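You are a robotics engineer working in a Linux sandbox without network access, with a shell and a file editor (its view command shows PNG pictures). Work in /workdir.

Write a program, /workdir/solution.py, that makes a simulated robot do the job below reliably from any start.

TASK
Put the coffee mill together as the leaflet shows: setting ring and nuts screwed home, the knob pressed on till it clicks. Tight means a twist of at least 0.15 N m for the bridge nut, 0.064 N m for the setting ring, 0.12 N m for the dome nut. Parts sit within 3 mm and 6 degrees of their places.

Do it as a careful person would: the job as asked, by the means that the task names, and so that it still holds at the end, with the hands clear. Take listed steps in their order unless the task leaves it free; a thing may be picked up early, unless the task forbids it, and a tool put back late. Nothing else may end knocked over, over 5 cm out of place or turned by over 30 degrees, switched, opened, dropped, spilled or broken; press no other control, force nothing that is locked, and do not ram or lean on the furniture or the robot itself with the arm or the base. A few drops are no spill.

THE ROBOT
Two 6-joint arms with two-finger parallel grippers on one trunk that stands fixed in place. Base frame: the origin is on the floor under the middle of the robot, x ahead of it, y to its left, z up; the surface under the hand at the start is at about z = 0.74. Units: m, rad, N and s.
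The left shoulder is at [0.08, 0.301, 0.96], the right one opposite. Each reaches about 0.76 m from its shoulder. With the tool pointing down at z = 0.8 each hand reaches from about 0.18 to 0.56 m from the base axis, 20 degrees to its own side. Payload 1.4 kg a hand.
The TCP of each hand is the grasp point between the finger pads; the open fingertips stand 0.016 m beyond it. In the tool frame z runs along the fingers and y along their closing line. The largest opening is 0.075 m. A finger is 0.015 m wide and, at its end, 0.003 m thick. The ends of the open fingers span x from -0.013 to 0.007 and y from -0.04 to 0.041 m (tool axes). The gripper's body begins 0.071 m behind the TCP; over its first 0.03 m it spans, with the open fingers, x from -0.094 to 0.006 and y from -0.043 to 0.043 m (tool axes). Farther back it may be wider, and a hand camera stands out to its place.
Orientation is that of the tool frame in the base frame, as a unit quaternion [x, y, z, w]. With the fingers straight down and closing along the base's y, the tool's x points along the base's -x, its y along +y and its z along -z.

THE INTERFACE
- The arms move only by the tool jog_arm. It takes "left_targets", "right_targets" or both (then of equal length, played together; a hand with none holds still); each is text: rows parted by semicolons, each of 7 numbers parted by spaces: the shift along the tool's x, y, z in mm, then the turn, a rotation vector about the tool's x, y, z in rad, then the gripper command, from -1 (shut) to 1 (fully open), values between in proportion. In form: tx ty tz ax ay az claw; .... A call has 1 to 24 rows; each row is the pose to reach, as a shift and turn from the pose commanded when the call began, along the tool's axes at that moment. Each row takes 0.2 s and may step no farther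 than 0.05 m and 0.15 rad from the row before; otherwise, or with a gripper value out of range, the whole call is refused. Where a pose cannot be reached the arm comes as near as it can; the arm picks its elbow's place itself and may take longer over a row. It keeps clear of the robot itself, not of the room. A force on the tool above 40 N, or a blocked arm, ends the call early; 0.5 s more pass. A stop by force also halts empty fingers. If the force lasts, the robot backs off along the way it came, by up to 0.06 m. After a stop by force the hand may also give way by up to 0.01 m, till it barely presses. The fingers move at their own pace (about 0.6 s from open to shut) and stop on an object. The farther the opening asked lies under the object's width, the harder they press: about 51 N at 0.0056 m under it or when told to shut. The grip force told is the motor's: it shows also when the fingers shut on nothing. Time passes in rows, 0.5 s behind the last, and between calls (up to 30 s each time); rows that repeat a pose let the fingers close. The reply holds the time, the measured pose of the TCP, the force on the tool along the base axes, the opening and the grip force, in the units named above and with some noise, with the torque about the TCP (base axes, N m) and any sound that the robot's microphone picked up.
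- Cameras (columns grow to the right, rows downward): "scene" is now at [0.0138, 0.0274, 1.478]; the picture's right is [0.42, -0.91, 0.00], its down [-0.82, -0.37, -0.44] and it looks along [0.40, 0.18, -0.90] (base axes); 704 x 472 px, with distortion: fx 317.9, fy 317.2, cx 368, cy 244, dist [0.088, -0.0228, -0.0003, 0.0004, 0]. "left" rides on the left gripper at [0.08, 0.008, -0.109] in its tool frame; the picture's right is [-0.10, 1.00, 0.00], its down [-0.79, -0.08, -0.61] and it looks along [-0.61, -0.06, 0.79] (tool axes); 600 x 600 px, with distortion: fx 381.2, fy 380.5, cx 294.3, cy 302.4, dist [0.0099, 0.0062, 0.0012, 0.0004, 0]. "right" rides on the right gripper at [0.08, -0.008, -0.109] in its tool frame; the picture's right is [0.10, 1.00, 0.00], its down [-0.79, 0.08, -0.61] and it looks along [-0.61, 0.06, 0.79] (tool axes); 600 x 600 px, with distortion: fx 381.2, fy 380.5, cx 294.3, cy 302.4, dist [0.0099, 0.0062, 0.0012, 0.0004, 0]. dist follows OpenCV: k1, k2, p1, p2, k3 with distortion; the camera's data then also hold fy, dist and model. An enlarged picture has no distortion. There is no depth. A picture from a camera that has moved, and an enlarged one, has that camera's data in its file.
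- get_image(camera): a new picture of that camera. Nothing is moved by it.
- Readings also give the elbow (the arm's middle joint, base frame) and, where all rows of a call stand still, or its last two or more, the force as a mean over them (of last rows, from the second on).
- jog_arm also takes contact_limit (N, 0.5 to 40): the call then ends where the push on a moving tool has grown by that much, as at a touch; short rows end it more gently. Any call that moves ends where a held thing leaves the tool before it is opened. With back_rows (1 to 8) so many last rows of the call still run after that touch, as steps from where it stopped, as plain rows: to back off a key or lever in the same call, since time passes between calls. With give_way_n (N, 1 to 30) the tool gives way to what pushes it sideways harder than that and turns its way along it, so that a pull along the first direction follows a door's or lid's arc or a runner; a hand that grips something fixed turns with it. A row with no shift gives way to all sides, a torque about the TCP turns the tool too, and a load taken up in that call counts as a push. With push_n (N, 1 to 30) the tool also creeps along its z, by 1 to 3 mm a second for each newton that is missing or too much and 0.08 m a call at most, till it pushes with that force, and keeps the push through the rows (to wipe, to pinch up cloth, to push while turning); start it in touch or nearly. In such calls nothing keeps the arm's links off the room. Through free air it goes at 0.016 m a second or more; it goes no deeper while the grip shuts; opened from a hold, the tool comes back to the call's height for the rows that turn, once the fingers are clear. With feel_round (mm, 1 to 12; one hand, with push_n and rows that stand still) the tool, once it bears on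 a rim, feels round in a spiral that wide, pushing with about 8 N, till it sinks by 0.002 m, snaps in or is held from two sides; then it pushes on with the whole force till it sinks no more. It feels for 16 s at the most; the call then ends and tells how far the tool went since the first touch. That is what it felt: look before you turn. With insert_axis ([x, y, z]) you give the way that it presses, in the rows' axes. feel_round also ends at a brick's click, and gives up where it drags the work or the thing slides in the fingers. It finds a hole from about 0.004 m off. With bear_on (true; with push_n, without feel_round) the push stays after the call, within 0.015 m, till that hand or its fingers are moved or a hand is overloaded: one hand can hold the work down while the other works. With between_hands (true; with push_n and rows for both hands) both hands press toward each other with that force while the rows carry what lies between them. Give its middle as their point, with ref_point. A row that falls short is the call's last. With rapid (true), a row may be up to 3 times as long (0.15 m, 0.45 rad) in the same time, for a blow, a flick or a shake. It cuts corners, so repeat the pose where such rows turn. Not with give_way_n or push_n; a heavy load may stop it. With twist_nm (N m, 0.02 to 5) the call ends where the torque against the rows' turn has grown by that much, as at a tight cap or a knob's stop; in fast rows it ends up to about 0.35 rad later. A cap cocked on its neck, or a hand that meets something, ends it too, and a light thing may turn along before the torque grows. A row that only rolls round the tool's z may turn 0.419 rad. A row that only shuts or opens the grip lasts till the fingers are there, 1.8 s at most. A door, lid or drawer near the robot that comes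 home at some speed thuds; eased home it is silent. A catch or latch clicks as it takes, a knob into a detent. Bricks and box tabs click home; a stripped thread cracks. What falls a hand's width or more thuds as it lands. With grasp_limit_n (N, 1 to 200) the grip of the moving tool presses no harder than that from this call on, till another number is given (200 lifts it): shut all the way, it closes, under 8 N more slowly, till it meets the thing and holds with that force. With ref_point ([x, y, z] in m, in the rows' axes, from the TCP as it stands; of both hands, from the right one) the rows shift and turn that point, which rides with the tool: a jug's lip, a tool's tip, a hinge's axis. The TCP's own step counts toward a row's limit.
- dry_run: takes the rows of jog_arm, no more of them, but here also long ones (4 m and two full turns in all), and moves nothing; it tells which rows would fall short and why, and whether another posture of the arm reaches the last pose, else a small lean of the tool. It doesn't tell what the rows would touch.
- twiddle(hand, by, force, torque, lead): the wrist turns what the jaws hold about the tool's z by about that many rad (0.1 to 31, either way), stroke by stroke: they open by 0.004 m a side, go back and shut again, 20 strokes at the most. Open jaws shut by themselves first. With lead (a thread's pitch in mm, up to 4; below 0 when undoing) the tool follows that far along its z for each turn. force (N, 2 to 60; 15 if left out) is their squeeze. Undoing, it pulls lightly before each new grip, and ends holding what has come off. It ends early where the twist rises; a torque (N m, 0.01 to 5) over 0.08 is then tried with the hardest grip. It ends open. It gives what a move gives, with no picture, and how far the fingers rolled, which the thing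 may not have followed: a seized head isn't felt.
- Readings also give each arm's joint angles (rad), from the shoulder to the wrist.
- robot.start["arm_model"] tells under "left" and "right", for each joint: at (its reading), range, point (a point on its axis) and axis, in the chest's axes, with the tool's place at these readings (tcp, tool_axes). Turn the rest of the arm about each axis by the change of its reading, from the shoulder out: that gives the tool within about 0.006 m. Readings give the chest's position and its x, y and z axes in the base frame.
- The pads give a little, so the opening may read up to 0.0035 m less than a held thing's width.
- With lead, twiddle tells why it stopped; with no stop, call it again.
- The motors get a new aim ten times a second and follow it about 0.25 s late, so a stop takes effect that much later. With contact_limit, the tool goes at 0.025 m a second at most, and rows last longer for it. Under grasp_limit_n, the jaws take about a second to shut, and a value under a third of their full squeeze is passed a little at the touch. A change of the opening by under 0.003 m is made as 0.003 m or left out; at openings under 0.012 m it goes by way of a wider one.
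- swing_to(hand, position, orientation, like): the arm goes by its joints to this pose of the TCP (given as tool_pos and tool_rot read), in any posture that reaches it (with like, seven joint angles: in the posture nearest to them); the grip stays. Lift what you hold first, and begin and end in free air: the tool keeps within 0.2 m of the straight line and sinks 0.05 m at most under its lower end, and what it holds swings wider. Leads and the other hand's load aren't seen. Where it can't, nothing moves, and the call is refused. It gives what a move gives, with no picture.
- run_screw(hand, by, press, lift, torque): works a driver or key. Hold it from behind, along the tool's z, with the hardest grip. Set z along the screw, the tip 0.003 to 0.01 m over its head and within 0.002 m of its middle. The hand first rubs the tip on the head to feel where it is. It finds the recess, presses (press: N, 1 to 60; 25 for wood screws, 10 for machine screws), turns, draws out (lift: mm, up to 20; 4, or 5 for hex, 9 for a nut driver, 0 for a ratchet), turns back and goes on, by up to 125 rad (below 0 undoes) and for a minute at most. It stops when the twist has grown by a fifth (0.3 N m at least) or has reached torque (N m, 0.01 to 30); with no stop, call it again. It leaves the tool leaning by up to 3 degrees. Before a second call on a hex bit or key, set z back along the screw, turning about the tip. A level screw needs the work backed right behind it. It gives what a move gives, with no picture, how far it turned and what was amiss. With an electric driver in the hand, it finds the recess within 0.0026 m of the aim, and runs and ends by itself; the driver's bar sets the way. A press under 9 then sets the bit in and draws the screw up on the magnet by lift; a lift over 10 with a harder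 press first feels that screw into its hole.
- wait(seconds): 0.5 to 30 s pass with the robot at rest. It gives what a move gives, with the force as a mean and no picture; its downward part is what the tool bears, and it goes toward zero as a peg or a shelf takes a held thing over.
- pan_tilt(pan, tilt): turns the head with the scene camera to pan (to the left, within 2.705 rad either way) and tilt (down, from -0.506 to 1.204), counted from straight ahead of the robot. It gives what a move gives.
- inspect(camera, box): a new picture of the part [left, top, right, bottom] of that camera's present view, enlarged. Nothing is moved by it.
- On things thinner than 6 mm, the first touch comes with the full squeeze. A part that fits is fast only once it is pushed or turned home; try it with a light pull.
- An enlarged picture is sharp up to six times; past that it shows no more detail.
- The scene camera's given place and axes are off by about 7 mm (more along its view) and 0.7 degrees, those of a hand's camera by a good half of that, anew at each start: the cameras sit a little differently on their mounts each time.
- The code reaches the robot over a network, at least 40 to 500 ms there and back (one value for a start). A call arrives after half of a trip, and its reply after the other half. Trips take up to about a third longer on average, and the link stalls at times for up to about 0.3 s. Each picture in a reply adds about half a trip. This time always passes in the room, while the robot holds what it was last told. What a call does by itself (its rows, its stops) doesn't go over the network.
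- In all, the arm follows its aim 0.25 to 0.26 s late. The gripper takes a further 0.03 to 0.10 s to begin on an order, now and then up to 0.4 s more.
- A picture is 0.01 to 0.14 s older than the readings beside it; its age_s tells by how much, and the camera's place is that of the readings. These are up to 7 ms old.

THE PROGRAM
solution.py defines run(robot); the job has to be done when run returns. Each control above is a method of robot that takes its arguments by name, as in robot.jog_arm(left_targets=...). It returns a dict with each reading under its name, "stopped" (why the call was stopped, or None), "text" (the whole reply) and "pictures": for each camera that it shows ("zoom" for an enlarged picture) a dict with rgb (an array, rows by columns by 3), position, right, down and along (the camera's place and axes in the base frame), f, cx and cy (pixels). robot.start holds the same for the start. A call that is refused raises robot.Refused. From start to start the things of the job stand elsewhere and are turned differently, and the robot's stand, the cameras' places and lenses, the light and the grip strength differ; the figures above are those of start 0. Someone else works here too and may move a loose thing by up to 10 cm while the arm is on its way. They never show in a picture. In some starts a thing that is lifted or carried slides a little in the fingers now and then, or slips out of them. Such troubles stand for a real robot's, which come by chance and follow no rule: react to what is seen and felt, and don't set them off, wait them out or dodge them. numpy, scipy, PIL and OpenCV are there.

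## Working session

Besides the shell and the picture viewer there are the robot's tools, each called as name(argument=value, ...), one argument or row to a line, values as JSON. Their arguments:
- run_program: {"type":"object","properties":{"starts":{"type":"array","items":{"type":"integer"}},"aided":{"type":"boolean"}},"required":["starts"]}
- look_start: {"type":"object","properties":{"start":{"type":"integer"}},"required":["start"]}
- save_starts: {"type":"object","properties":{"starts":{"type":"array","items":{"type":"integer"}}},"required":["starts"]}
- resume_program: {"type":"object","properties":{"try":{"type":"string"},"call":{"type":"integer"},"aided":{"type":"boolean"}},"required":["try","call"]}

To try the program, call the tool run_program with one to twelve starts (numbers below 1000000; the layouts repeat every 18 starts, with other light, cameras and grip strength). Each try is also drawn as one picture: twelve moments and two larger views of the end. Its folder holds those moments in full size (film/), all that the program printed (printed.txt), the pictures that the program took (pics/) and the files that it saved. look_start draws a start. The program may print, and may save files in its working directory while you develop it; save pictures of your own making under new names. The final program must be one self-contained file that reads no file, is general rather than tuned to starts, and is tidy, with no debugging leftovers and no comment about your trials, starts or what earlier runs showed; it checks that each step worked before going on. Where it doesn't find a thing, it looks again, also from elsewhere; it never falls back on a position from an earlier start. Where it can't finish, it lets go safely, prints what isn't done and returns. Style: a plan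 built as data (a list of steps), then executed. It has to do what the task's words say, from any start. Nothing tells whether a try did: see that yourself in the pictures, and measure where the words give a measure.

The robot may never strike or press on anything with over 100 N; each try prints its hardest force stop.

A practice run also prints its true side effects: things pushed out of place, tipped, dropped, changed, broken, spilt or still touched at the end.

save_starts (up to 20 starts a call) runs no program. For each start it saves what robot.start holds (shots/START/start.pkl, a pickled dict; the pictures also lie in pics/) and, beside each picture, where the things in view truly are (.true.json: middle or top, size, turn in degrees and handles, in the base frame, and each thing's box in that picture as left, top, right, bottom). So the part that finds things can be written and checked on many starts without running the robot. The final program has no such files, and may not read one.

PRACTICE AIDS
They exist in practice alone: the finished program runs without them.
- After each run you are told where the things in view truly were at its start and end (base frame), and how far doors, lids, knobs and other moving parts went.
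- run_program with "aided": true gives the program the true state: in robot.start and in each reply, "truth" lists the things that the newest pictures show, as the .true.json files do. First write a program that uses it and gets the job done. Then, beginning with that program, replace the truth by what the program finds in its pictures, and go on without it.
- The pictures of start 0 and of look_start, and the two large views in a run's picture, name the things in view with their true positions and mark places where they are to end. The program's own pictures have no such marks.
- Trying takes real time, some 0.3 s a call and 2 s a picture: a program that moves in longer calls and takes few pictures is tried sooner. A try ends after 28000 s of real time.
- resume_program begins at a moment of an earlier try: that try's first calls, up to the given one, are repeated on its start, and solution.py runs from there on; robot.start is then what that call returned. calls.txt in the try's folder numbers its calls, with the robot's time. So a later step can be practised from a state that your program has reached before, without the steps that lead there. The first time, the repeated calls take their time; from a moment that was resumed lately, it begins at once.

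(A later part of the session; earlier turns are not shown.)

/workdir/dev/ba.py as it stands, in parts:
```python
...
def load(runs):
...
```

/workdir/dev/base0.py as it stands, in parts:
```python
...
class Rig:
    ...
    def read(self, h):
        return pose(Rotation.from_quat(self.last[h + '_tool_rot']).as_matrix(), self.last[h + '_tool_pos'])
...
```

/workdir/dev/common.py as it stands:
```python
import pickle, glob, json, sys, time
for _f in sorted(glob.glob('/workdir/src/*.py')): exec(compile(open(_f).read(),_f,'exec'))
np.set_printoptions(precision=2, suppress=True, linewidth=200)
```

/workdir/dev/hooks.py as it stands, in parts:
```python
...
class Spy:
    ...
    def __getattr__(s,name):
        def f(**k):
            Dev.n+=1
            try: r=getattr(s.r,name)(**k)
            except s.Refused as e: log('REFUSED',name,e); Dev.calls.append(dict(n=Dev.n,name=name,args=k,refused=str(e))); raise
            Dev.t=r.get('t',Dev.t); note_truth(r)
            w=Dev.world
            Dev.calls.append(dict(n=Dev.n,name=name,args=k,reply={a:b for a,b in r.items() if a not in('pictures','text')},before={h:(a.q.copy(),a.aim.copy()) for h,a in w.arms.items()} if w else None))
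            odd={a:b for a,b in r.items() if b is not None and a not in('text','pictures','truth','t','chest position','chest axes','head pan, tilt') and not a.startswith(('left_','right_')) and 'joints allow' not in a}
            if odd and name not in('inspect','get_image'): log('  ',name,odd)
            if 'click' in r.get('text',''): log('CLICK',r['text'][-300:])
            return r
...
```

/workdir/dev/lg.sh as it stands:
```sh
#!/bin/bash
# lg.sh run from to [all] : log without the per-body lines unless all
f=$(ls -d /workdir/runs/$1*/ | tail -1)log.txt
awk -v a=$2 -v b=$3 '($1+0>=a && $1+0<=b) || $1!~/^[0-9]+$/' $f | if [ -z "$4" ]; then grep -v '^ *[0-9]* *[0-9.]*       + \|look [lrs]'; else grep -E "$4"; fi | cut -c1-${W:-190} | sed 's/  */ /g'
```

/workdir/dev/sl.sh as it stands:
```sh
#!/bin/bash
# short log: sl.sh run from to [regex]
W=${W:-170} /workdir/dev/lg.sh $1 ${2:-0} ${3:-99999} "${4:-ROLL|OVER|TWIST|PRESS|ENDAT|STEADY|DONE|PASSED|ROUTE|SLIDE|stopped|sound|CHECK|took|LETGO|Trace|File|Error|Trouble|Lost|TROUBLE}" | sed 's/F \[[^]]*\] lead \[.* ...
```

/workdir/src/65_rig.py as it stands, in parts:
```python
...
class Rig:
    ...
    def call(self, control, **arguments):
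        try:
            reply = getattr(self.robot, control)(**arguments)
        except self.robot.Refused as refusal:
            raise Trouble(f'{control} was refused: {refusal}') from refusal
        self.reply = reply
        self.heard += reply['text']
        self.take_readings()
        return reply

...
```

```bash
cd /workdir; W=150 dev/sl.sh 024 0 2000 'DONE|ROUTE|took|LINED|PASSED|SLIDE|CHECK|ENDAT|STEADY|PRESS|FIND|CLICK|REFUSED|jog_arm|swing_to' | cut -c1-150; dev/sl.sh 024 0 2000 'ANCHOR' | head -5;  dev/sl.sh 024 0 2000 'TWIST' | awk '{printf "%s:%s ",$1,$4}'
```

```text
 935 0.0 ROUTE lock washer left lean 10 direct [-0.67 0.97 1.28 0.87 0.17 -1.7 ] 1.2s
 936 1706.3 swing_to {'stops so far': '1, the hardest at 40 N'}
 937 1717.5 jog_arm {'stops so far': '1, the hardest at 40 N'}
 938 1722.9 jog_arm {'stops so far': '1, the hardest at 40 N'}
 939 1724.0 swing_to {'stops so far': '1, the hardest at 40 N'}
 940 1727.8 jog_arm {'stops so far': '1, the hardest at 40 N'}
 942 1729.3 jog_arm {'stops so far': '1, the hardest at 40 N'}
 944 1731.0 jog_arm {'stops so far': '1, the hardest at 40 N'}
 946 1732.3 jog_arm {'stops so far': '1, the hardest at 40 N'}
 947 1733.3 jog_arm {'stops so far': '1, the hardest at 40 N'}
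 948 1734.7 jog_arm {'stops so far': '1, the hardest at 40 N'}
 950 1736.1 jog_arm {'stops so far': '1, the hardest at 40 N'}
 951 1737.0 jog_arm {'stops so far': '1, the hardest at 40 N'}
 952 1738.9 jog_arm {'stops so far': '1, the hardest at 40 N'}
 952 1738.9 took lock washer 0.0217 34.5 [-0.1 0. 0. -0. 1.2 0. ]
 953 1740.7 jog_arm {'stops so far': '1, the hardest at 40 N'}
 955 1742.4 swing_to {'stops so far': '1, the hardest at 40 N'}
 956 1748.6 jog_arm {'stops so far': '1, the hardest at 40 N'}
 958 1750.8 jog_arm {'stops so far': '1, the hardest at 40 N'}
 960 1752.4 jog_arm {'stops so far': '1, the hardest at 40 N'}
 961 1753.5 jog_arm {'stops so far': '1, the hardest at 40 N'}
 962 1754.4 jog_arm {'stops so far': '1, the hardest at 40 N'}
 963 1754.4 LINED lock washer [ 0.5 0.1 0.1 0. -0.3 0. ] z 158.9
 964 1757.0 jog_arm {'stops so far': '1, the hardest at 40 N'}
 964 1757.0 PASSED 156.5 [ 1.3 0. 5.3 0.1 -0.1 0. ] Mz 0.04 l6 4 0.0215 31.5
 965 1757.9 jog_arm {'stops so far': '1, the hardest at 40 N'}
 969 1757.9 LINED lock washer [ 0.5 -0.5 0.4 -0.2 -0.6 0. ] z 149.1
 970 1762.5 jog_arm {'stops so far': '1, the hardest at 40 N'}
 970 1762.5 PASSED 147 [ 0.1 -0.1 5.8 0. -0.3 0. ] Mz 0.02 l6 2 0.0215 31.9
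 971 1764.3 jog_arm {'stops so far': '1, the hardest at 40 N'}
 973 1765.9 jog_arm {'stops so far': '1, the hardest at 40 N'}
 974 1768.0 jog_arm {'stops so far': '1, the hardest at 40 N'}
 975 1768.0 DONE lower lock washer [0.08 0.12 0.09] [([0.311, 0.144, 0.877], -162.0, 0)]
 975 1768.0 CHECKPOINT 975 lock washer
 976 1769.6 swing_to {'stops so far': '1, the hardest at 40 N'}
 977 1773.7 jog_arm {'stops so far': '1, the hardest at 40 N'}
 979 1776.6 jog_arm {'stops so far': '1, the hardest at 40 N'}
 981 1778.1 jog_arm {'stops so far': '1, the hardest at 40 N'}
 982 1779.3 jog_arm {'stops so far': '1, the hardest at 40 N'}
 983 1780.4 jog_arm {'stops so far': '1, the hardest at 40 N'}
 984 1781.6 jog_arm {'stops so far': '1, the hardest at 40 N'}
 985 1783.5 jog_arm {'stops so far': '1, the hardest at 40 N'}
 987 1785.1 jog_arm {'stops so far': '1, the hardest at 40 N'}
 988 1786.3 jog_arm {'stops so far': '1, the hardest at 40 N'}
 989 1789.3 jog_arm {'stops so far': '1, the hardest at 40 N'}
 989 1789.3 ENDAT 1.13 1.12 0.0048 [([0.311, 0.144, 0.845], -65.0, 0)] [([0.359, -0.167, 0.772], -106.0, 0)] 115.59915891046973
 990 1790.5 jog_arm {'stops so far': '1, the hardest at 40 N'}
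 991 1791.6 jog_arm {'stops so far': '1, the hardest at 40 N'}
 992 1794.0 jog_arm {'stops so far': '1, the hardest at 40 N'}
 992 1794.0 ROUTE crank right lean 30 direct [ 0.39 0.42 2.24 0.13 -0.4 -0.83] 0.1s
 993 1795.0 swing_to {'stops so far': '1, the hardest at 40 N'}
 994 1800.7 jog_arm {'stops so far': '1, the hardest at 40 N'}
 995 1801.7 jog_arm {'stops so far': '1, the hardest at 40 N'}
 996 1802.7 swing_to {'stops so far': '1, the hardest at 40 N'}
 997 1808.2 jog_arm {'stops so far': '1, the hardest at 40 N'}
 999 1809.7 jog_arm {'stops so far': '1, the hardest at 40 N'}
1001 1811.7 jog_arm {'stops so far': '1, the hardest at 40 N'}
1003 1813.1 jog_arm {'stops so far': '1, the hardest at 40 N'}
1004 1816.1 jog_arm {'stops so far': '1, the hardest at 40 N'}
1006 1817.8 jog_arm {'stops so far': '1, the hardest at 40 N'}
1007 1818.7 jog_arm {'stops so far': '1, the hardest at 40 N'}
1008 1819.7 jog_arm {'stops so far': '1, the hardest at 40 N'}
1009 1820.7 jog_arm {'stops so far': '1, the hardest at 40 N'}
1010 1821.7 jog_arm {'stops so far': '1, the hardest at 40 N'}
1011 1822.7 jog_arm {'stops so far': '1, the hardest at 40 N'}
1012 1823.6 jog_arm {'stops so far': '1, the hardest at 40 N'}
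1013 1825.0 jog_arm {'stops so far': '1, the hardest at 40 N'}
1013 1825.0 took crank 0.0229 35.7 [14.3 0.4 -4.1 -0.1 3.4 0.7]
1014 1827.0 jog_arm {'stops so far': '1, the hardest at 40 N'}
1015 1827.0 SLIDE? crank
1016 1828.5 swing_to {'stops so far': '1, the hardest at 40 N'}
1017 1835.2 jog_arm {'stops so far': '1, the hardest at 40 N'}
1018 1838.0 jog_arm {'stops so far': '1, the hardest at 40 N'}
1020 1840.2 jog_arm {'stops so far': '1, the hardest at 40 N'}
1022 1841.7 jog_arm {'stops so far': '1, the hardest at 40 N'}
1023 1842.6 jog_arm {'stops so far': '1, the hardest at 40 N'}
1024 1843.6 jog_arm {'stops so far': '1, the hardest at 40 N'}
1025 1844.5 jog_arm {'stops so far': '1, the hardest at 40 N'}
1026 1845.5 jog_arm {'stops so far': '1, the hardest at 40 N'}
1028 1847.1 jog_arm {'stops so far': '1, the hardest at 40 N'}
1029 1848.0 jog_arm {'stops so far': '1, the hardest at 40 N'}
1031 1849.6 jog_arm {'stops so far': '1, the hardest at 40 N'}
1033 1851.2 jog_arm {'stops so far': '1, the hardest at 40 N'}
1034 1852.2 jog_arm {'stops so far': '1, the hardest at 40 N'}
1034 1852.2 LINED crank [ 0.1 -0.3 0.6 -0.2 0.1 -0. ] z 158.4
1035 1854.1 jog_arm {'stops so far': '1, the hardest at 40 N'}
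1035 1854.1 PASSED 156.5 [ 0.5 0.1 4.3 0.1 -0. -0. ] Mz -0.03 l6 -2 0.0229 35.8
1036 1855.4 jog_arm {'stops so far': '1, the hardest at 40 N'}
1038 1857.1 jog_arm {'stops so far': '1, the hardest at 40 N'}
1039 1858.2 jog_arm {'stops so far': '1, the hardest at 40 N'}
1040 1859.2 jog_arm {'stops so far': '1, the hardest at 40 N'}
1041 1860.2 jog_arm {'stops so far': '1, the hardest at 40 N'}
1042 1861.1 jog_arm {'stops so far': '1, the hardest at 40 N'}
1043 1861.1 LINED crank [ 0.5 -0.1 0.3 0.1 -0. -0.1] z 149.2
1044 1863.7 jog_arm {'stops so far': '1, the hardest at 40 N'}
1044 1863.7 PASSED 147 [ 1.1 0.3 6.9 0.1 -0.1 -0.1] Mz 0.02 l6 3 0.0229 35.6
1045 1865.3 jog_arm {'stops so far': '1, the hardest at 40 N'}
1047 1867.3 jog_arm {'stops so far': '1, the hardest at 40 N'}
1048 1869.7 jog_arm {'stops so far': '1, the hardest at 40 N'}
1049 1869.7 DONE key crank [0.63 0.82 0.93] [([0.275, 0.127, 0.891], -155.0, 3)]
1049 1869.7 CHECKPOINT 1049 crank
1049 1869.7 ROUTE dome nut left lean 10 direct [-0.93 0.85 1.53 0.75 0.17 -1.65] 0.1s
1050 1871.4 swing_to {'stops so far': '1, the hardest at 40 N'}
1051 1877.2 jog_arm {'stops so far': '1, the hardest at 40 N'}
1052 1879.5 jog_arm {'stops so far': '1, the hardest at 40 N'}
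1053 1880.5 swing_to {'stops so far': '1, the hardest at 40 N'}
1054 1886.2 jog_arm {'stops so far': '1, the hardest at 40 N'}
1055 1888.2 jog_arm {'stops so far': '1, the hardest at 40 N'}
1057 1889.6 jog_arm {'stops so far': '1, the hardest at 40 N'}
1059 1891.4 jog_arm {'stops so far': '1, the hardest at 40 N'}
1061 1892.8 jog_arm {'stops so far': '1, the hardest at 40 N'}
1062 1894.6 jog_arm {'stops so far': '1, the hardest at 40 N'}
1064 1896.0 jog_arm {'stops so far': '1, the hardest at 40 N'}
1065 1897.0 jog_arm {'stops so far': '1, the hardest at 40 N'}
1066 1898.0 jog_arm {'stops so far': '1, the hardest at 40 N'}
1067 1899.8 jog_arm {'stops so far': '1, the hardest at 40 N'}
1067 1899.8 took dome nut 0.0166 33.9 [-1.3 0. -0.6 -0. -1. 0. ]
1068 1901.6 jog_arm {'stops so far': '1, the hardest at 40 N'}
1070 1903.0 swing_to {'stops so far': '1, the hardest at 40 N'}
1071 1908.4 jog_arm {'stops so far': '1, the hardest at 40 N'}
1073 1910.5 jog_arm {'stops so far': '1, the hardest at 40 N'}
1074 1910.5 LINED dome nut [ 0.3 0. -1. -0.1 -0.1 -0. ] z 160.0
1075 1913.2 jog_arm {'stops so far': '1, the hardest at 40 N'}
1075 1913.2 PASSED 156.5 [ 0.4 -0.3 2.6 -0.1 0. -0. ] Mz 0.02 l6 3 0.0166 34.0
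1076 1914.4 jog_arm {'stops so far': '1, the hardest at 40 N'}
1078 1916.5 jog_arm {'stops so far': '1, the hardest at 40 N'}
1079 1918.8 jog_arm {'stops so far': '1, the hardest at 40 N'}
1080 1918.8 DONE lower dome nut [0.78 6.5 0.2 ] [([0.311, 0.144, 0.902], -20.0, 0)]
1080 1918.8 CHECKPOINT 1080 dome nut
1081 1923.0 swing_to {'stops so far': '1, the hardest at 40 N'}
1082 1929.4 jog_arm {'stops so far': '1, the hardest at 40 N'}
1083 1930.4 jog_arm {'stops so far': '1, the hardest at 40 N'}
1084 1931.4 swing_to {'stops so far': '1, the hardest at 40 N'}
1085 1937.2 jog_arm {'stops so far': '1, the hardest at 40 N'}
1086 1939.8 jog_arm {'stops so far': '1, the hardest at 40 N'}
1087 1940.9 jog_arm {'stops so far': '1, the hardest at 40 N'}
1089 1942.4 jog_arm {'stops so far': '1, the hardest at 40 N'}
1090 1943.4 jog_arm {'stops so far': '1, the hardest at 40 N'}
1091 1944.3 jog_arm {'stops so far': '1, the hardest at 40 N'}
1092 1946.1 jog_arm {'stops so far': '1, the hardest at 40 N'}
1094 1947.6 jog_arm {'stops so far': '1, the hardest at 40 N'}
1095 1949.4 jog_arm {'stops so far': '1, the hardest at 40 N'}
1097 1951.9 jog_arm {'stops so far': '1, the hardest at 40 N'}
1097 1951.9 STEADY -1.0142258265720407 0.7857741734279592 [ 0.9 0.41 2.51 -1.26 -0.83 -0.09] lean 83.25768718328422 0.0051 4.072170319000001
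1098 1952.9 swing_to {'stops so far': '1, the hardest at 40 N'}
1099 1958.7 jog_arm {'stops so far': '1, the hardest at 40 N'}
1100 1961.4 jog_arm {'stops so far': '1, the hardest at 40 N'}
1102 1964.3 jog_arm {'stops so far': '1, the hardest at 40 N'}
1104 1966.6 jog_arm {'stops so far': '1, the hardest at 40 N'}
1105 1969.4 jog_arm {'stops so far': '1, the hardest at 40 N'}
1106 1970.6 jog_arm {'stops so far': '1, the hardest at 40 N'}
1107 1971.9 jog_arm {'stops so far': '1, the hardest at 40 N'}
1108 1974.7 jog_arm {'stops so far': '1, the hardest at 40 N'}
1110 1976.3 jog_arm {'stops so far': '1, the hardest at 40 N'}
1111 1977.2 jog_arm {'stops so far': '1, the hardest at 40 N'}
1112 1979.0 jog_arm {'stops so far': '1, the hardest at 40 N'}
1113 1981.9 jog_arm {'stops so far': '1, the hardest at 40 N'}
1114 1983.0 jog_arm {'stops so far': '1, the hardest at 40 N'}
1115 1984.2 jog_arm {'stops so far': '1, the hardest at 40 N'}
1116 1987.0 jog_arm {'stops so far': '1, the hardest at 40 N'}
1118 1989.2 jog_arm {'stops so far': '1, the hardest at 40 N'}
1119 1992.0 jog_arm {'stops so far': '1, the hardest at 40 N'}
1120 1993.2 jog_arm {'stops so far': '1, the hardest at 40 N'}
1121 1994.7 jog_arm {'stops so far': '1, the hardest at 40 N'}
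1122 1997.5 jog_arm {'stops so far': '1, the hardest at 40 N'}
1124 1999.1 jog_arm {'stops so far': '1, the hardest at 40 N'}
1125 2000.9 jog_arm {'stops so far': '1, the hardest at 40 N'}
1126 2003.7 jog_arm {'stops so far': '1, the hardest at 40 N'}
1127 2004.9 jog_arm {'stops so far': '1, the hardest at 40 N'}
1128 2006.0 jog_arm {'stops so far': '1, the hardest at 40 N'}
1129 2008.9 jog_arm {'stops so far': '1, the hardest at 40 N'}
1131 2010.6 jog_arm {'stops so far': '1, the hardest at 40 N'}
1132 2011.5 jog_arm {'stops so far': '1, the hardest at 40 N'}
1133 2013.1 jog_arm {'stops so far': '1, the hardest at 40 N'}
1134 2015.9 jog_arm {'stops so far': '1, the hardest at 40 N'}
1135 2017.1 jog_arm {'stops so far': '1, the hardest at 40 N'}
1136 2018.2 jog_arm {'stops so far': '1, the hardest at 40 N'}
1137 2021.1 jog_arm {'stops so far': '1, the hardest at 40 N'}
1139 2022.6 jog_arm {'stops so far': '1, the hardest at 40 N'}
1140 2024.2 jog_arm {'stops so far': '1, the hardest at 40 N'}
1141 2027.0 jog_arm {'stops so far': '1, the hardest at 40 N'}
1142 2028.1 jog_arm {'stops so far': '1, the hardest at 40 N'}
1143 2029.1 jog_arm {'stops so far': '1, the hardest at 40 N'}
1144 2031.9 jog_arm {'stops so far': '1, the hardest at 40 N'}
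1146 2034.3 jog_arm {'stops so far': '1, the hardest at 40 N'}
1147 2037.1 jog_arm {'stops so far': '1, the hardest at 40 N'}
1148 2038.3 jog_arm {'stops so far': '1, the hardest at 40 N'}
1149 2039.5 jog_arm {'stops so far': '1, the hardest at 40 N'}
1150 2042.3 jog_arm {'stops so far': '1, the hardest at 40 N'}
1152 2044.7 jog_arm {'stops so far': '1, the hardest at 40 N'}
1153 2047.5 jog_arm {'stops so far': '1, the hardest at 40 N'}
1154 2048.7 jog_arm {'stops so far': '1, the hardest at 40 N'}
1155 2049.6 jog_arm {'stops so far': '1, the hardest at 40 N'}
1156 2052.4 jog_arm {'stops so far': '1, the hardest at 40 N'}
1158 2054.1 jog_arm {'stops so far': '1, the hardest at 40 N'}
1159 2055.6 jog_arm {'stops so far': '1, the hardest at 40 N'}
1160 2058.5 jog_arm {'stops so far': '1, the hardest at 40 N'}
1161 2059.6 jog_arm {'stops so far': '1, the hardest at 40 N'}
1162 2060.6 jog_arm {'stops so far': '1, the hardest at 40 N'}
1163 2063.4 jog_arm {'stops so far': '1, the hardest at 40 N'}
1165 2064.9 jog_arm {'stops so far': '1, the hardest at 40 N'}
1166 2066.7 jog_arm {'stops so far': '1, the hardest at 40 N'}
1167 2069.5 jog_arm {'stops so far': '1, the hardest at 40 N'}
1168 2070.7 jog_arm {'stops so far': '1, the hardest at 40 N'}
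1169 2071.7 jog_arm {'stops so far': '1, the hardest at 40 N'}
1170 2074.5 jog_arm {'stops so far': '1, the hardest at 40 N'}
1172 2076.0 jog_arm {'stops so far': '1, the hardest at 40 N'}
1173 2077.7 jog_arm {'stops so far': '1, the hardest at 40 N'}
1174 2080.5 jog_arm {'stops so far': '1, the hardest at 40 N'}
1175 2081.6 jog_arm {'stops so far': '1, the hardest at 40 N'}
1176 2082.8 jog_arm {'stops so far': '1, the hardest at 40 N'}
1177 2085.6 jog_arm {'stops so far': '1, the hardest at 40 N'}
1179 2087.9 jog_arm {'stops so far': '1, the hardest at 40 N'}
1180 2090.8 jog_arm {'stops so far': '1, the hardest at 40 N'}
1181 2092.0 jog_arm {'stops so far': '1, the hardest at 40 N'}
1182 2093.2 jog_arm {'stops so far': '1, the hardest at 40 N'}
1183 2096.0 jog_arm {'stops so far': '1, the hardest at 40 N'}
1185 2097.7 jog_arm {'stops so far': '1, the hardest at 40 N'}
1186 2099.4 jog_arm {'stops so far': '1, the hardest at 40 N'}
1187 2102.3 jog_arm {'stops so far': '1, the hardest at 40 N'}
1188 2103.4 jog_arm {'stops so far': '1, the hardest at 40 N'}
1189 2104.6 jog_arm {'stops so far': '1, the hardest at 40 N'}
1190 2107.4 jog_arm {'stops so far': '1, the hardest at 40 N'}
1192 2108.9 jog_arm {'stops so far': '1, the hardest at 40 N'}
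1193 2110.5 jog_arm {'stops so far': '1, the hardest at 40 N'}
1194 2113.3 jog_arm {'stops so far': '1, the hardest at 40 N'}
1195 2114.5 jog_arm {'stops so far': '1, the hardest at 40 N'}
1196 2115.7 jog_arm {'stops so far': '1, the hardest at 40 N'}
1197 2118.5 jog_arm {'stops so far': '1, the hardest at 40 N'}
1199 2120.1 jog_arm {'stops so far': '1, the hardest at 40 N'}
1200 2121.9 jog_arm {'stops so far': '1, the hardest at 40 N'}
1201 2124.7 jog_arm {'stops so far': '1, the hardest at 40 N'}
1202 2125.8 jog_arm {'stops so far': '1, the hardest at 40 N'}
1203 2127.1 jog_arm {'stops so far': '1, the hardest at 40 N'}
1204 2129.9 jog_arm {'stops so far': '1, the hardest at 40 N'}
1206 2131.5 jog_arm {'stops so far': '1, the hardest at 40 N'}
1207 2133.2 jog_arm {'stops so far': '1, the hardest at 40 N'}
1208 2136.1 jog_arm {'stops so far': '1, the hardest at 40 N'}
1209 2137.3 jog_arm {'stops so far': '1, the hardest at 40 N'}
1210 2138.4 jog_arm {'stops so far': '1, the hardest at 40 N'}
1211 2141.3 jog_arm {'stops so far': '1, the hardest at 40 N'}
1213 2143.7 jog_arm {'stops so far': '1, the hardest at 40 N'}
1214 2146.8 jog_arm {'stops so far': '1, the hardest at 40 N'}
1215 2147.9 jog_arm {'stops so far': '1, the hardest at 40 N'}
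1216 2149.1 jog_arm {'stops so far': '1, the hardest at 40 N'}
1217 2151.9 jog_arm {'stops so far': '1, the hardest at 40 N'}
1219 2153.7 jog_arm {'stops so far': '1, the hardest at 40 N'}
1220 2155.4 jog_arm {'stops so far': '1, the hardest at 40 N'}
1221 2158.2 jog_arm {'stops so far': '1, the hardest at 40 N'}
1222 2159.4 jog_arm {'stops so far': '1, the hardest at 40 N'}
1223 2160.6 jog_arm {'stops so far': '1, the hardest at 40 N'}
1224 2163.4 jog_arm {'stops so far': '1, the hardest at 40 N'}
1226 2165.0 jog_arm {'stops so far': '1, the hardest at 40 N'}
1227 2166.8 jog_arm {'stops so far': '1, the hardest at 40 N'}
1228 2169.6 jog_arm {'stops so far': '1, the hardest at 40 N'}
1229 2170.8 jog_arm {'stops so far': '1, the hardest at 40 N'}
1230 2171.9 jog_arm {'stops so far': '1, the hardest at 40 N'}
1231 2174.8 jog_arm {'stops so far': '1, the hardest at 40 N'}
1233 2177.0 jog_arm {'stops so far': '1, the hardest at 40 N'}
1234 2179.8 jog_arm {'stops so far': '1, the hardest at 40 N'}
1235 2181.0 jog_arm {'stops so far': '1, the hardest at 40 N'}
1236 2182.1 jog_arm {'stops so far': '1, the hardest at 40 N'}
1237 2184.9 jog_arm {'stops so far': '1, the hardest at 40 N'}
1239 2187.4 jog_arm {'stops so far': '1, the hardest at 40 N'}
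1240 2190.2 jog_arm {'stops so far': '1, the hardest at 40 N'}
1241 2191.4 jog_arm {'stops so far': '1, the hardest at 40 N'}
1242 2192.5 jog_arm {'stops so far': '1, the hardest at 40 N'}
1243 2195.3 jog_arm {'stops so far': '1, the hardest at 40 N'}
1245 2196.9 jog_arm {'stops so far': '1, the hardest at 40 N'}
1246 2198.0 jog_arm {'stops so far': '1, the hardest at 40 N'}
1247 2199.2 jog_arm {'stops so far': '1, the hardest at 40 N'}
1248 2200.4 jog_arm {'stops so far': '1, the hardest at 40 N'}
1249 2201.5 jog_arm {'stops so far': '1, the hardest at 40 N'}
1250 2202.7 jog_arm {'stops so far': '1, the hardest at 40 N'}
1251 2203.8 jog_arm {'stops so far': '1, the hardest at 40 N'}
1252 2205.0 jog_arm {'stops so far': '1, the hardest at 40 N'}
1253 2206.2 jog_arm {'stops so far': '1, the hardest at 40 N'}
1254 2207.3 jog_arm {'stops so far': '1, the hardest at 40 N'}
1255 2208.5 jog_arm {'stops so far': '1, the hardest at 40 N'}
1256 2209.7 jog_arm {'stops so far': '1, the hardest at 40 N'}
1257 2210.9 jog_arm {'stops so far': '1, the hardest at 40 N'}
1258 2212.0 jog_arm {'stops so far': '1, the hardest at 40 N'}
1259 2213.2 jog_arm {'stops so far': '1, the hardest at 40 N'}
1260 2214.4 jog_arm {'stops so far': '1, the hardest at 40 N'}
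1261 2215.6 jog_arm {'stops so far': '1, the hardest at 40 N'}
1262 2216.7 jog_arm {'stops so far': '1, the hardest at 40 N'}
1263 2217.9 jog_arm {'stops so far': '1, the hardest at 40 N'}
1264 2219.1 jog_arm {'stops so far': '1, the hardest at 40 N'}
1265 2220.3 jog_arm {'stops so far': '1, the hardest at 40 N'}
1266 2221.4 jog_arm {'stops so far': '1, the hardest at 40 N'}
1267 2222.6 jog_arm {'stops so far': '1, the hardest at 40 N'}
1268 2223.7 jog_arm {'stops so far': '1, the hardest at 40 N'}
1269 2224.8 jog_arm {'stops so far': '1, the hardest at 40 N'}
1270 2226.0 jog_arm {'stops so far': '1, the hardest at 40 N'}
1271 2227.2 jog_arm {'stops so far': '1, the hardest at 40 N'}
1272 2228.4 jog_arm {'stops so far': '1, the hardest at 40 N'}
1273 2229.5 jog_arm {'stops so far': '1, the hardest at 40 N'}
1274 2230.7 jog_arm {'stops so far': '1, the hardest at 40 N'}
1275 2231.9 jog_arm {'stops so far': '1, the hardest at 40 N'}
1276 2233.0 jog_arm {'stops so far': '1, the hardest at 40 N'}
1277 2234.2 jog_arm {'stops so far': '1, the hardest at 40 N'}
1278 2235.4 jog_arm {'stops so far': '1, the hardest at 40 N'}
1279 2236.6 jog_arm {'stops so far': '1, the hardest at 40 N'}
1280 2237.7 jog_arm {'stops so far': '1, the hardest at 40 N'}
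1281 2238.9 jog_arm {'stops so far': '1, the hardest at 40 N'}
1282 2240.1 jog_arm {'stops so far': '1, the hardest at 40 N'}
1283 2241.2 jog_arm {'stops so far': '1, the hardest at 40 N'}
1284 2242.3 jog_arm {'stops so far': '1, the hardest at 40 N'}
1285 2244.6 jog_arm {'stops so far': '1, the hardest at 40 N'}
1287 2246.1 jog_arm {'stops so far': '1, the hardest at 40 N'}
1288 2247.7 jog_arm {'stops so far': '1, the hardest at 40 N'}
1289 2250.5 jog_arm {'stops so far': '1, the hardest at 40 N'}
1290 2251.6 jog_arm {'stops so far': '1, the hardest at 40 N'}
1291 2252.8 jog_arm {'stops so far': '1, the hardest at 40 N'}
1292 2255.6 jog_arm {'stops so far': '1, the hardest at 40 N'}
1294 2257.1 jog_arm {'stops so far': '1, the hardest at 40 N'}
1295 2258.3 jog_arm {'stops so far': '1, the hardest at 40 N'}
1296 2259.4 jog_arm {'stops so far': '1, the hardest at 40 N'}
1297 2260.6 jog_arm {'stops so far': '1, the hardest at 40 N'}
1298 2261.8 jog_arm {'stops so far': '1, the hardest at 40 N'}
1299 2263.0 jog_arm {'stops so far': '1, the hardest at 40 N'}
1300 2264.2 jog_arm {'stops so far': '1, the hardest at 40 N'}
1301 2265.4 jog_arm {'stops so far': '1, the hardest at 40 N'}
1302 2266.6 jog_arm {'stops so far': '1, the hardest at 40 N'}
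1303 2267.7 jog_arm {'stops so far': '1, the hardest at 40 N'}
1304 2268.9 jog_arm {'stops so far': '1, the hardest at 40 N'}
1305 2270.1 jog_arm {'stops so far': '1, the hardest at 40 N'}
1306 2271.2 jog_arm {'stops so far': '1, the hardest at 40 N'}
1307 2272.3 jog_arm {'stops so far': '1, the hardest at 40 N'}
1308 2273.5 jog_arm {'stops so far': '1, the hardest at 40 N'}
1309 2274.7 jog_arm {'stops so far': '1, the hardest at 40 N'}
1310 2275.8 jog_arm {'stops so far': '1, the hardest at 40 N'}
1311 2277.0 jog_arm {'stops so far': '1, the hardest at 40 N'}
1312 2278.2 jog_arm {'stops so far': '1, the hardest at 40 N'}
1313 2279.3 jog_arm {'stops so far': '1, the hardest at 40 N'}
1314 2280.5 jog_arm {'stops so far': '1, the hardest at 40 N'}
1315 2281.6 jog_arm {'stops so far': '1, the hardest at 40 N'}
1316 2282.8 jog_arm {'stops so far': '1, the hardest at 40 N'}
1317 2283.9 jog_arm {'stops so far': '1, the hardest at 40 N'}
1318 2285.1 jog_arm {'stops so far': '1, the hardest at 40 N'}
1319 2286.2 jog_arm {'stops so far': '1, the hardest at 40 N'}
1320 2287.2 jog_arm {'stops so far': '1, the hardest at 40 N'}
1321 2289.6 jog_arm {'stops so far': '1, the hardest at 40 N'}
1322 2290.7 jog_arm {'stops so far': '1, the hardest at 40 N'}
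1323 2291.9 jog_arm {'stops so far': '1, the hardest at 40 N'}
1324 2294.2 jog_arm {'stops so far': '1, the hardest at 40 N'}
1326 2294.2 DONE screw dome nut [0.57 0.22 0.17] [([0.311, 0.143, 0.897], -105.0, 0)]
1326 2294.2 CHECKPOINT 1326 dome nut
1327 2296.4 swing_to {'stops so far': '1, the hardest at 40 N'}
1328 2301.8 jog_arm {'stops so far': '1, the hardest at 40 N'}
1329 2302.8 swing_to {'stops so far': '1, the hardest at 40 N'}
1330 2308.6 jog_arm {'stops so far': '1, the hardest at 40 N'}
1331 2311.2 jog_arm {'stops so far': '1, the hardest at 40 N'}
1332 2311.2 FIND [0.67 0.74 0.72 0.22 0.26 0.27 0.28 0.34 0.29 0.26 0.29 0.26]
1332 2311.2 CHECKPOINT 1332 found
1332 2311.2 ROUTE knob left lean 39 direct [-0.83 0.87 1.5 0.66 0.68 1.8 ] 0.0s
1333 2312.9 swing_to {'stops so far': '1, the hardest at 40 N'}
1334 2318.7 jog_arm {'stops so far': '1, the hardest at 40 N'}
1335 2324.3 jog_arm {'stops so far': '1, the hardest at 40 N'}
1336 2326.2 jog_arm {'stops so far': '1, the hardest at 40 N'}
1338 2327.7 jog_arm {'stops so far': '1, the hardest at 40 N'}
1340 2329.5 jog_arm {'stops so far': '1, the hardest at 40 N'}
1342 2330.9 jog_arm {'stops so far': '1, the hardest at 40 N'}
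1343 2332.8 jog_arm {'stops so far': '1, the hardest at 40 N'}
1345 2334.2 jog_arm {'stops so far': '1, the hardest at 40 N'}
1346 2335.2 jog_arm {'stops so far': '1, the hardest at 40 N'}
1347 2336.2 jog_arm {'stops so far': '1, the hardest at 40 N'}
1348 2337.2 jog_arm {'stops so far': '1, the hardest at 40 N'}
1349 2338.2 jog_arm {'stops so far': '1, the hardest at 40 N'}
1350 2339.1 jog_arm {'stops so far': '1, the hardest at 40 N'}
1351 2340.1 jog_arm {'stops so far': '1, the hardest at 40 N'}
1352 2341.6 jog_arm {'stops so far': '1, the hardest at 40 N'}
1352 2341.6 took knob 0.0267 37.1 [ 2. 0. 0.7 -0. -0.2 -0.3]
1353 2343.4 jog_arm {'stops so far': '1, the hardest at 40 N'}
1355 2344.8 swing_to {'stops so far': '1, the hardest at 40 N'}
1356 2351.2 jog_arm {'stops so far': '1, the hardest at 40 N'}
1357 2355.7 jog_arm {'stops so far': '1, the hardest at 40 N'}
1359 2358.0 jog_arm {'stops so far': '1, the hardest at 40 N'}
1361 2359.4 jog_arm {'stops so far': '1, the hardest at 40 N'}
1362 2360.6 jog_arm {'stops so far': '1, the hardest at 40 N'}
1363 2361.6 jog_arm {'stops so far': '1, the hardest at 40 N'}
1364 2362.8 jog_arm {'stops so far': '1, the hardest at 40 N'}
1365 2362.8 LINED knob [ 0.3 0.2 -0.6 0. -0.4 -0. ] z 167.8
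1366 2365.4 jog_arm {'stops so far': '1, the hardest at 40 N'}
1366 2365.4 PASSED 164.6 [ 0.5 -0.4 6.5 -0.2 -0.3 -0. ] Mz 0.04 l6 4 0.0267 37.7
1367 2366.4 jog_arm {'stops so far': '1, the hardest at 40 N'}
1368 2368.4 jog_arm {'stops so far': '1, the hardest at 40 N'}
1369 2369.8 jog_arm {'stops so far': '1, the hardest at 40 N'}
1369 2369.8 PRESS [-0. -0. -8.] True [234.97 120.31 912.61] Mz -0.04 l6 4 0.0264 56.3
1370 2371.2 jog_arm {'heard': 'snap', 'stops so far': '1, the hardest at 40 N'}
1370 2371.2 PRESS [ -0. -0. -14.] True [235.52 121.53 910.76] Mz 0.01 l6 -3 0.0264 56.1
1371 2372.6 jog_arm {'stops so far': '1, the hardest at 40 N'}
1371 2372.6 PRESS [ -0. -0. -20.] True [236.24 122.99 909.6 ] Mz -0.04 l6 3 0.0264 56.3
1372 2373.9 jog_arm {'stops so far': '1, the hardest at 40 N'}
1372 2373.9 PRESS [ -0. -0. -26.] True [235.31 122.92 908.2 ] Mz -0.06 l6 3 0.0264 55.4
1373 2375.3 jog_arm {'stops so far': '1, the hardest at 40 N'}
1373 2375.3 PRESS [ -0. -0. -32.] True [233.14 123.55 905. ] Mz -0.04 l6 8 0.0264 55.8
1374 2376.9 jog_arm {'stops so far': '1, the hardest at 40 N'}
1376 2378.8 jog_arm {'stops so far': '1, the hardest at 40 N'}
1377 2381.2 jog_arm {'stops so far': '1, the hardest at 40 N'}
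 936 1706.3 ANCHOR right [ -6. -16. 9. -15. -2. 3.] [-5. -0. -1. 4. -6. -0.] 1706.3
 939 1724.0 ANCHOR left [ -0. -18. -18. -6. -4. 1.] [-0. 3. -2. -0. -2. -0.] 1.1
 955 1742.4 ANCHOR left [ -3. -19. -3. 3. -3. -4.] [1. 2. 2. 0. 0. 0.] 1.7
 976 1769.6 ANCHOR left [ 3. -11. -13. 7. -3. 9.] [-1. 1. 0. -1. 1. -1.] 1.6
 993 1795.0 ANCHOR left [ -1. -16. -8. 6. 0. 5.] [-1. -0. 1. -3. 0. 1.] 1.0
1105:0.02 1113:0.03 1119:-0.02 1126:0.02 1134:-0.01 1141:-0.02 1147:0.02 1153:-0.01 1160:0.04 1167:0.01 1174:0.01 1180:0.04 1187:0.01 1194:0.03 1201:0.02 1208:0.0 1214:0.01 1221:0.03 1228:0.03 1234:0.0 1240:0.07 1247:0.02 1248:0.05 1249:0.05 1250:0.07 1251:0.04 1252:0.03 1253:0.04 1254:-0.04 1255:0.03 1256:0.03 1257:0.04 1258:0.06 1259:0.06 1260:0.05 1261:0.06 1262:0.03 1263:0.05 1264:-0.05 1265:0.08 1266:0.03 1267:0.05 1268:0.08 1269:0.05 1270:0.06 1271:0.1 1272:0.12 1273:0.11 1274:0.1 1275:0.07 1276:0.13 1277:0.09 1278:0.12 1279:0.11 1280:0.11 1281:0.11 1282:0.1 1289:0.09 1296:0.07 1297:0.09 1298:0.14 1299:0.1 1300:0.13 1301:0.16 1302:0.17 1303:0.2 1304:0.12 1305:0.14 1306:0.08 1307:0.13 1308:0.11 1309:0.09 1310:0.17 1311:0.15 1312:0.18 1313:0.18 1314:0.19 1315:0.16 1316:0.16 1317:0.17 1318:0.21 
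```

```bash
cd /workdir; sed -i "s/'head pan, tilt') and not/'head pan, tilt','stops so far') and not/" dev/hooks.py; sed -i "s/self.heard += reply\['text'\]/self.heard += str(reply.get('heard', ''))/" src/65_rig.py; sed -i "/if 'click' in r.get/d" dev/hooks.py
cat > /tmp/a.py <<'E'
exec(open('/workdir/dev/common.py').read())
c=pickle.load(open(glob.glob(f'/workdir/runs/024*/calls.pkl')[0],'rb'))
for x in c:
    r=x.get('reply',{}); t={a['name']:a for a in r.get('truth') or []}
    if x['n'] in(1101,1103,1151,1198,1232,1238,1244,1286,1293,1325,1358,1375,1378): print(x['n'],*[f"{k.split()[-1]} z{t[k]['centre'][2]*1e3:.0f} y{t[k]['yaw']:.0f} t{t[k]['tilt']}" for k in('dome nut','mill crank','burr spindle','setting ring','crank knob') if k in t],sep=' | ')
    if x['n'] in(1104,1240,1246,1260,1282,1289,1295,1303,1310,1318,1320): print(x['n'],r['right_tool_pos'],r['right_width'],r['left_width'],r['left_joint angles'][6])
E
python3 /tmp/a.py | head -30
```

```text
1101 | nut z902 y-20 t0 | crank z891 y-156 t2 | spindle z845 y-65 t0 | ring z872 y-94 t0 | knob z762 y146 t76
1103 | nut z902 y-20 t0 | crank z891 y-156 t2 | spindle z845 y-65 t0 | ring z872 y-94 t0 | knob z762 y146 t76
1104 [0.2272, 0.1058, 0.9154] 0.0051 0.0169 1.396
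1151 | nut z900 y-17 t0 | crank z891 y-156 t2 | spindle z845 y-68 t0 | ring z872 y-97 t0 | knob z762 y146 t76
1198 | nut z898 y-13 t0 | crank z892 y-156 t2 | spindle z845 y-68 t0 | ring z872 y-98 t0 | knob z762 y146 t76
1232 | nut z897 y-163 t0 | crank z892 y-156 t1 | spindle z845 y-69 t0 | ring z872 y-98 t0 | knob z762 y146 t76
1238 | nut z897 y96 t1 | crank z892 y-156 t1 | spindle z845 y-69 t1 | ring z872 y-98 t1 | knob z762 y146 t76
1240 [0.2266, 0.1064, 0.9167] 0.005 0.0173 -0.215
1244 | nut z897 y-5 t1 | crank z892 y-156 t1 | spindle z845 y-68 t1 | ring z872 y-98 t1 | knob z762 y146 t76
1246 [0.2265, 0.1064, 0.9167] 0.005 0.0162 1.398
1260 [0.2268, 0.1067, 0.917] 0.005 0.0162 1.096
1282 [0.2266, 0.1067, 0.9165] 0.005 0.0161 0.599
1286 | nut z897 y-54 t1 | crank z892 y-157 t1 | spindle z845 y-69 t1 | ring z872 y-99 t1 | knob z762 y146 t76
1289 [0.2268, 0.1067, 0.9166] 0.005 0.0169 -0.209
1293 | nut z897 y-76 t1 | crank z892 y-158 t1 | spindle z845 y-70 t1 | ring z872 y-100 t1 | knob z762 y146 t76
1295 [0.2269, 0.1068, 0.9167] 0.005 0.0168 1.398
1303 [0.2268, 0.1069, 0.9166] 0.005 0.0168 1.25
1310 [0.2266, 0.1071, 0.9164] 0.005 0.0168 1.091
1318 [0.2265, 0.1076, 0.9166] 0.005 0.0168 0.904
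1320 [0.2265, 0.1076, 0.9166] 0.005 0.0268 0.906
1325 | nut z897 y-105 t0 | crank z892 y-159 t0 | spindle z845 y-71 t0 | ring z871 y-100 t0 | knob z762 y146 t76
1358 | nut z897 y-105 t0 | crank z892 y-159 t0 | spindle z845 y-71 t0 | ring z871 y-100 t0 | knob z936 y40 t2
1375 | nut z897 y-105 t2 | crank z891 y-159 t2 | spindle z846 y-71 t2 | ring z872 y-100 t2 | knob z904 y41 t2
1378 | nut z897 y-104 t0 | crank z892 y-158 t0 | spindle z845 y-71 t0 | ring z871 y-100 t0 | knob z906 y41 t0
```

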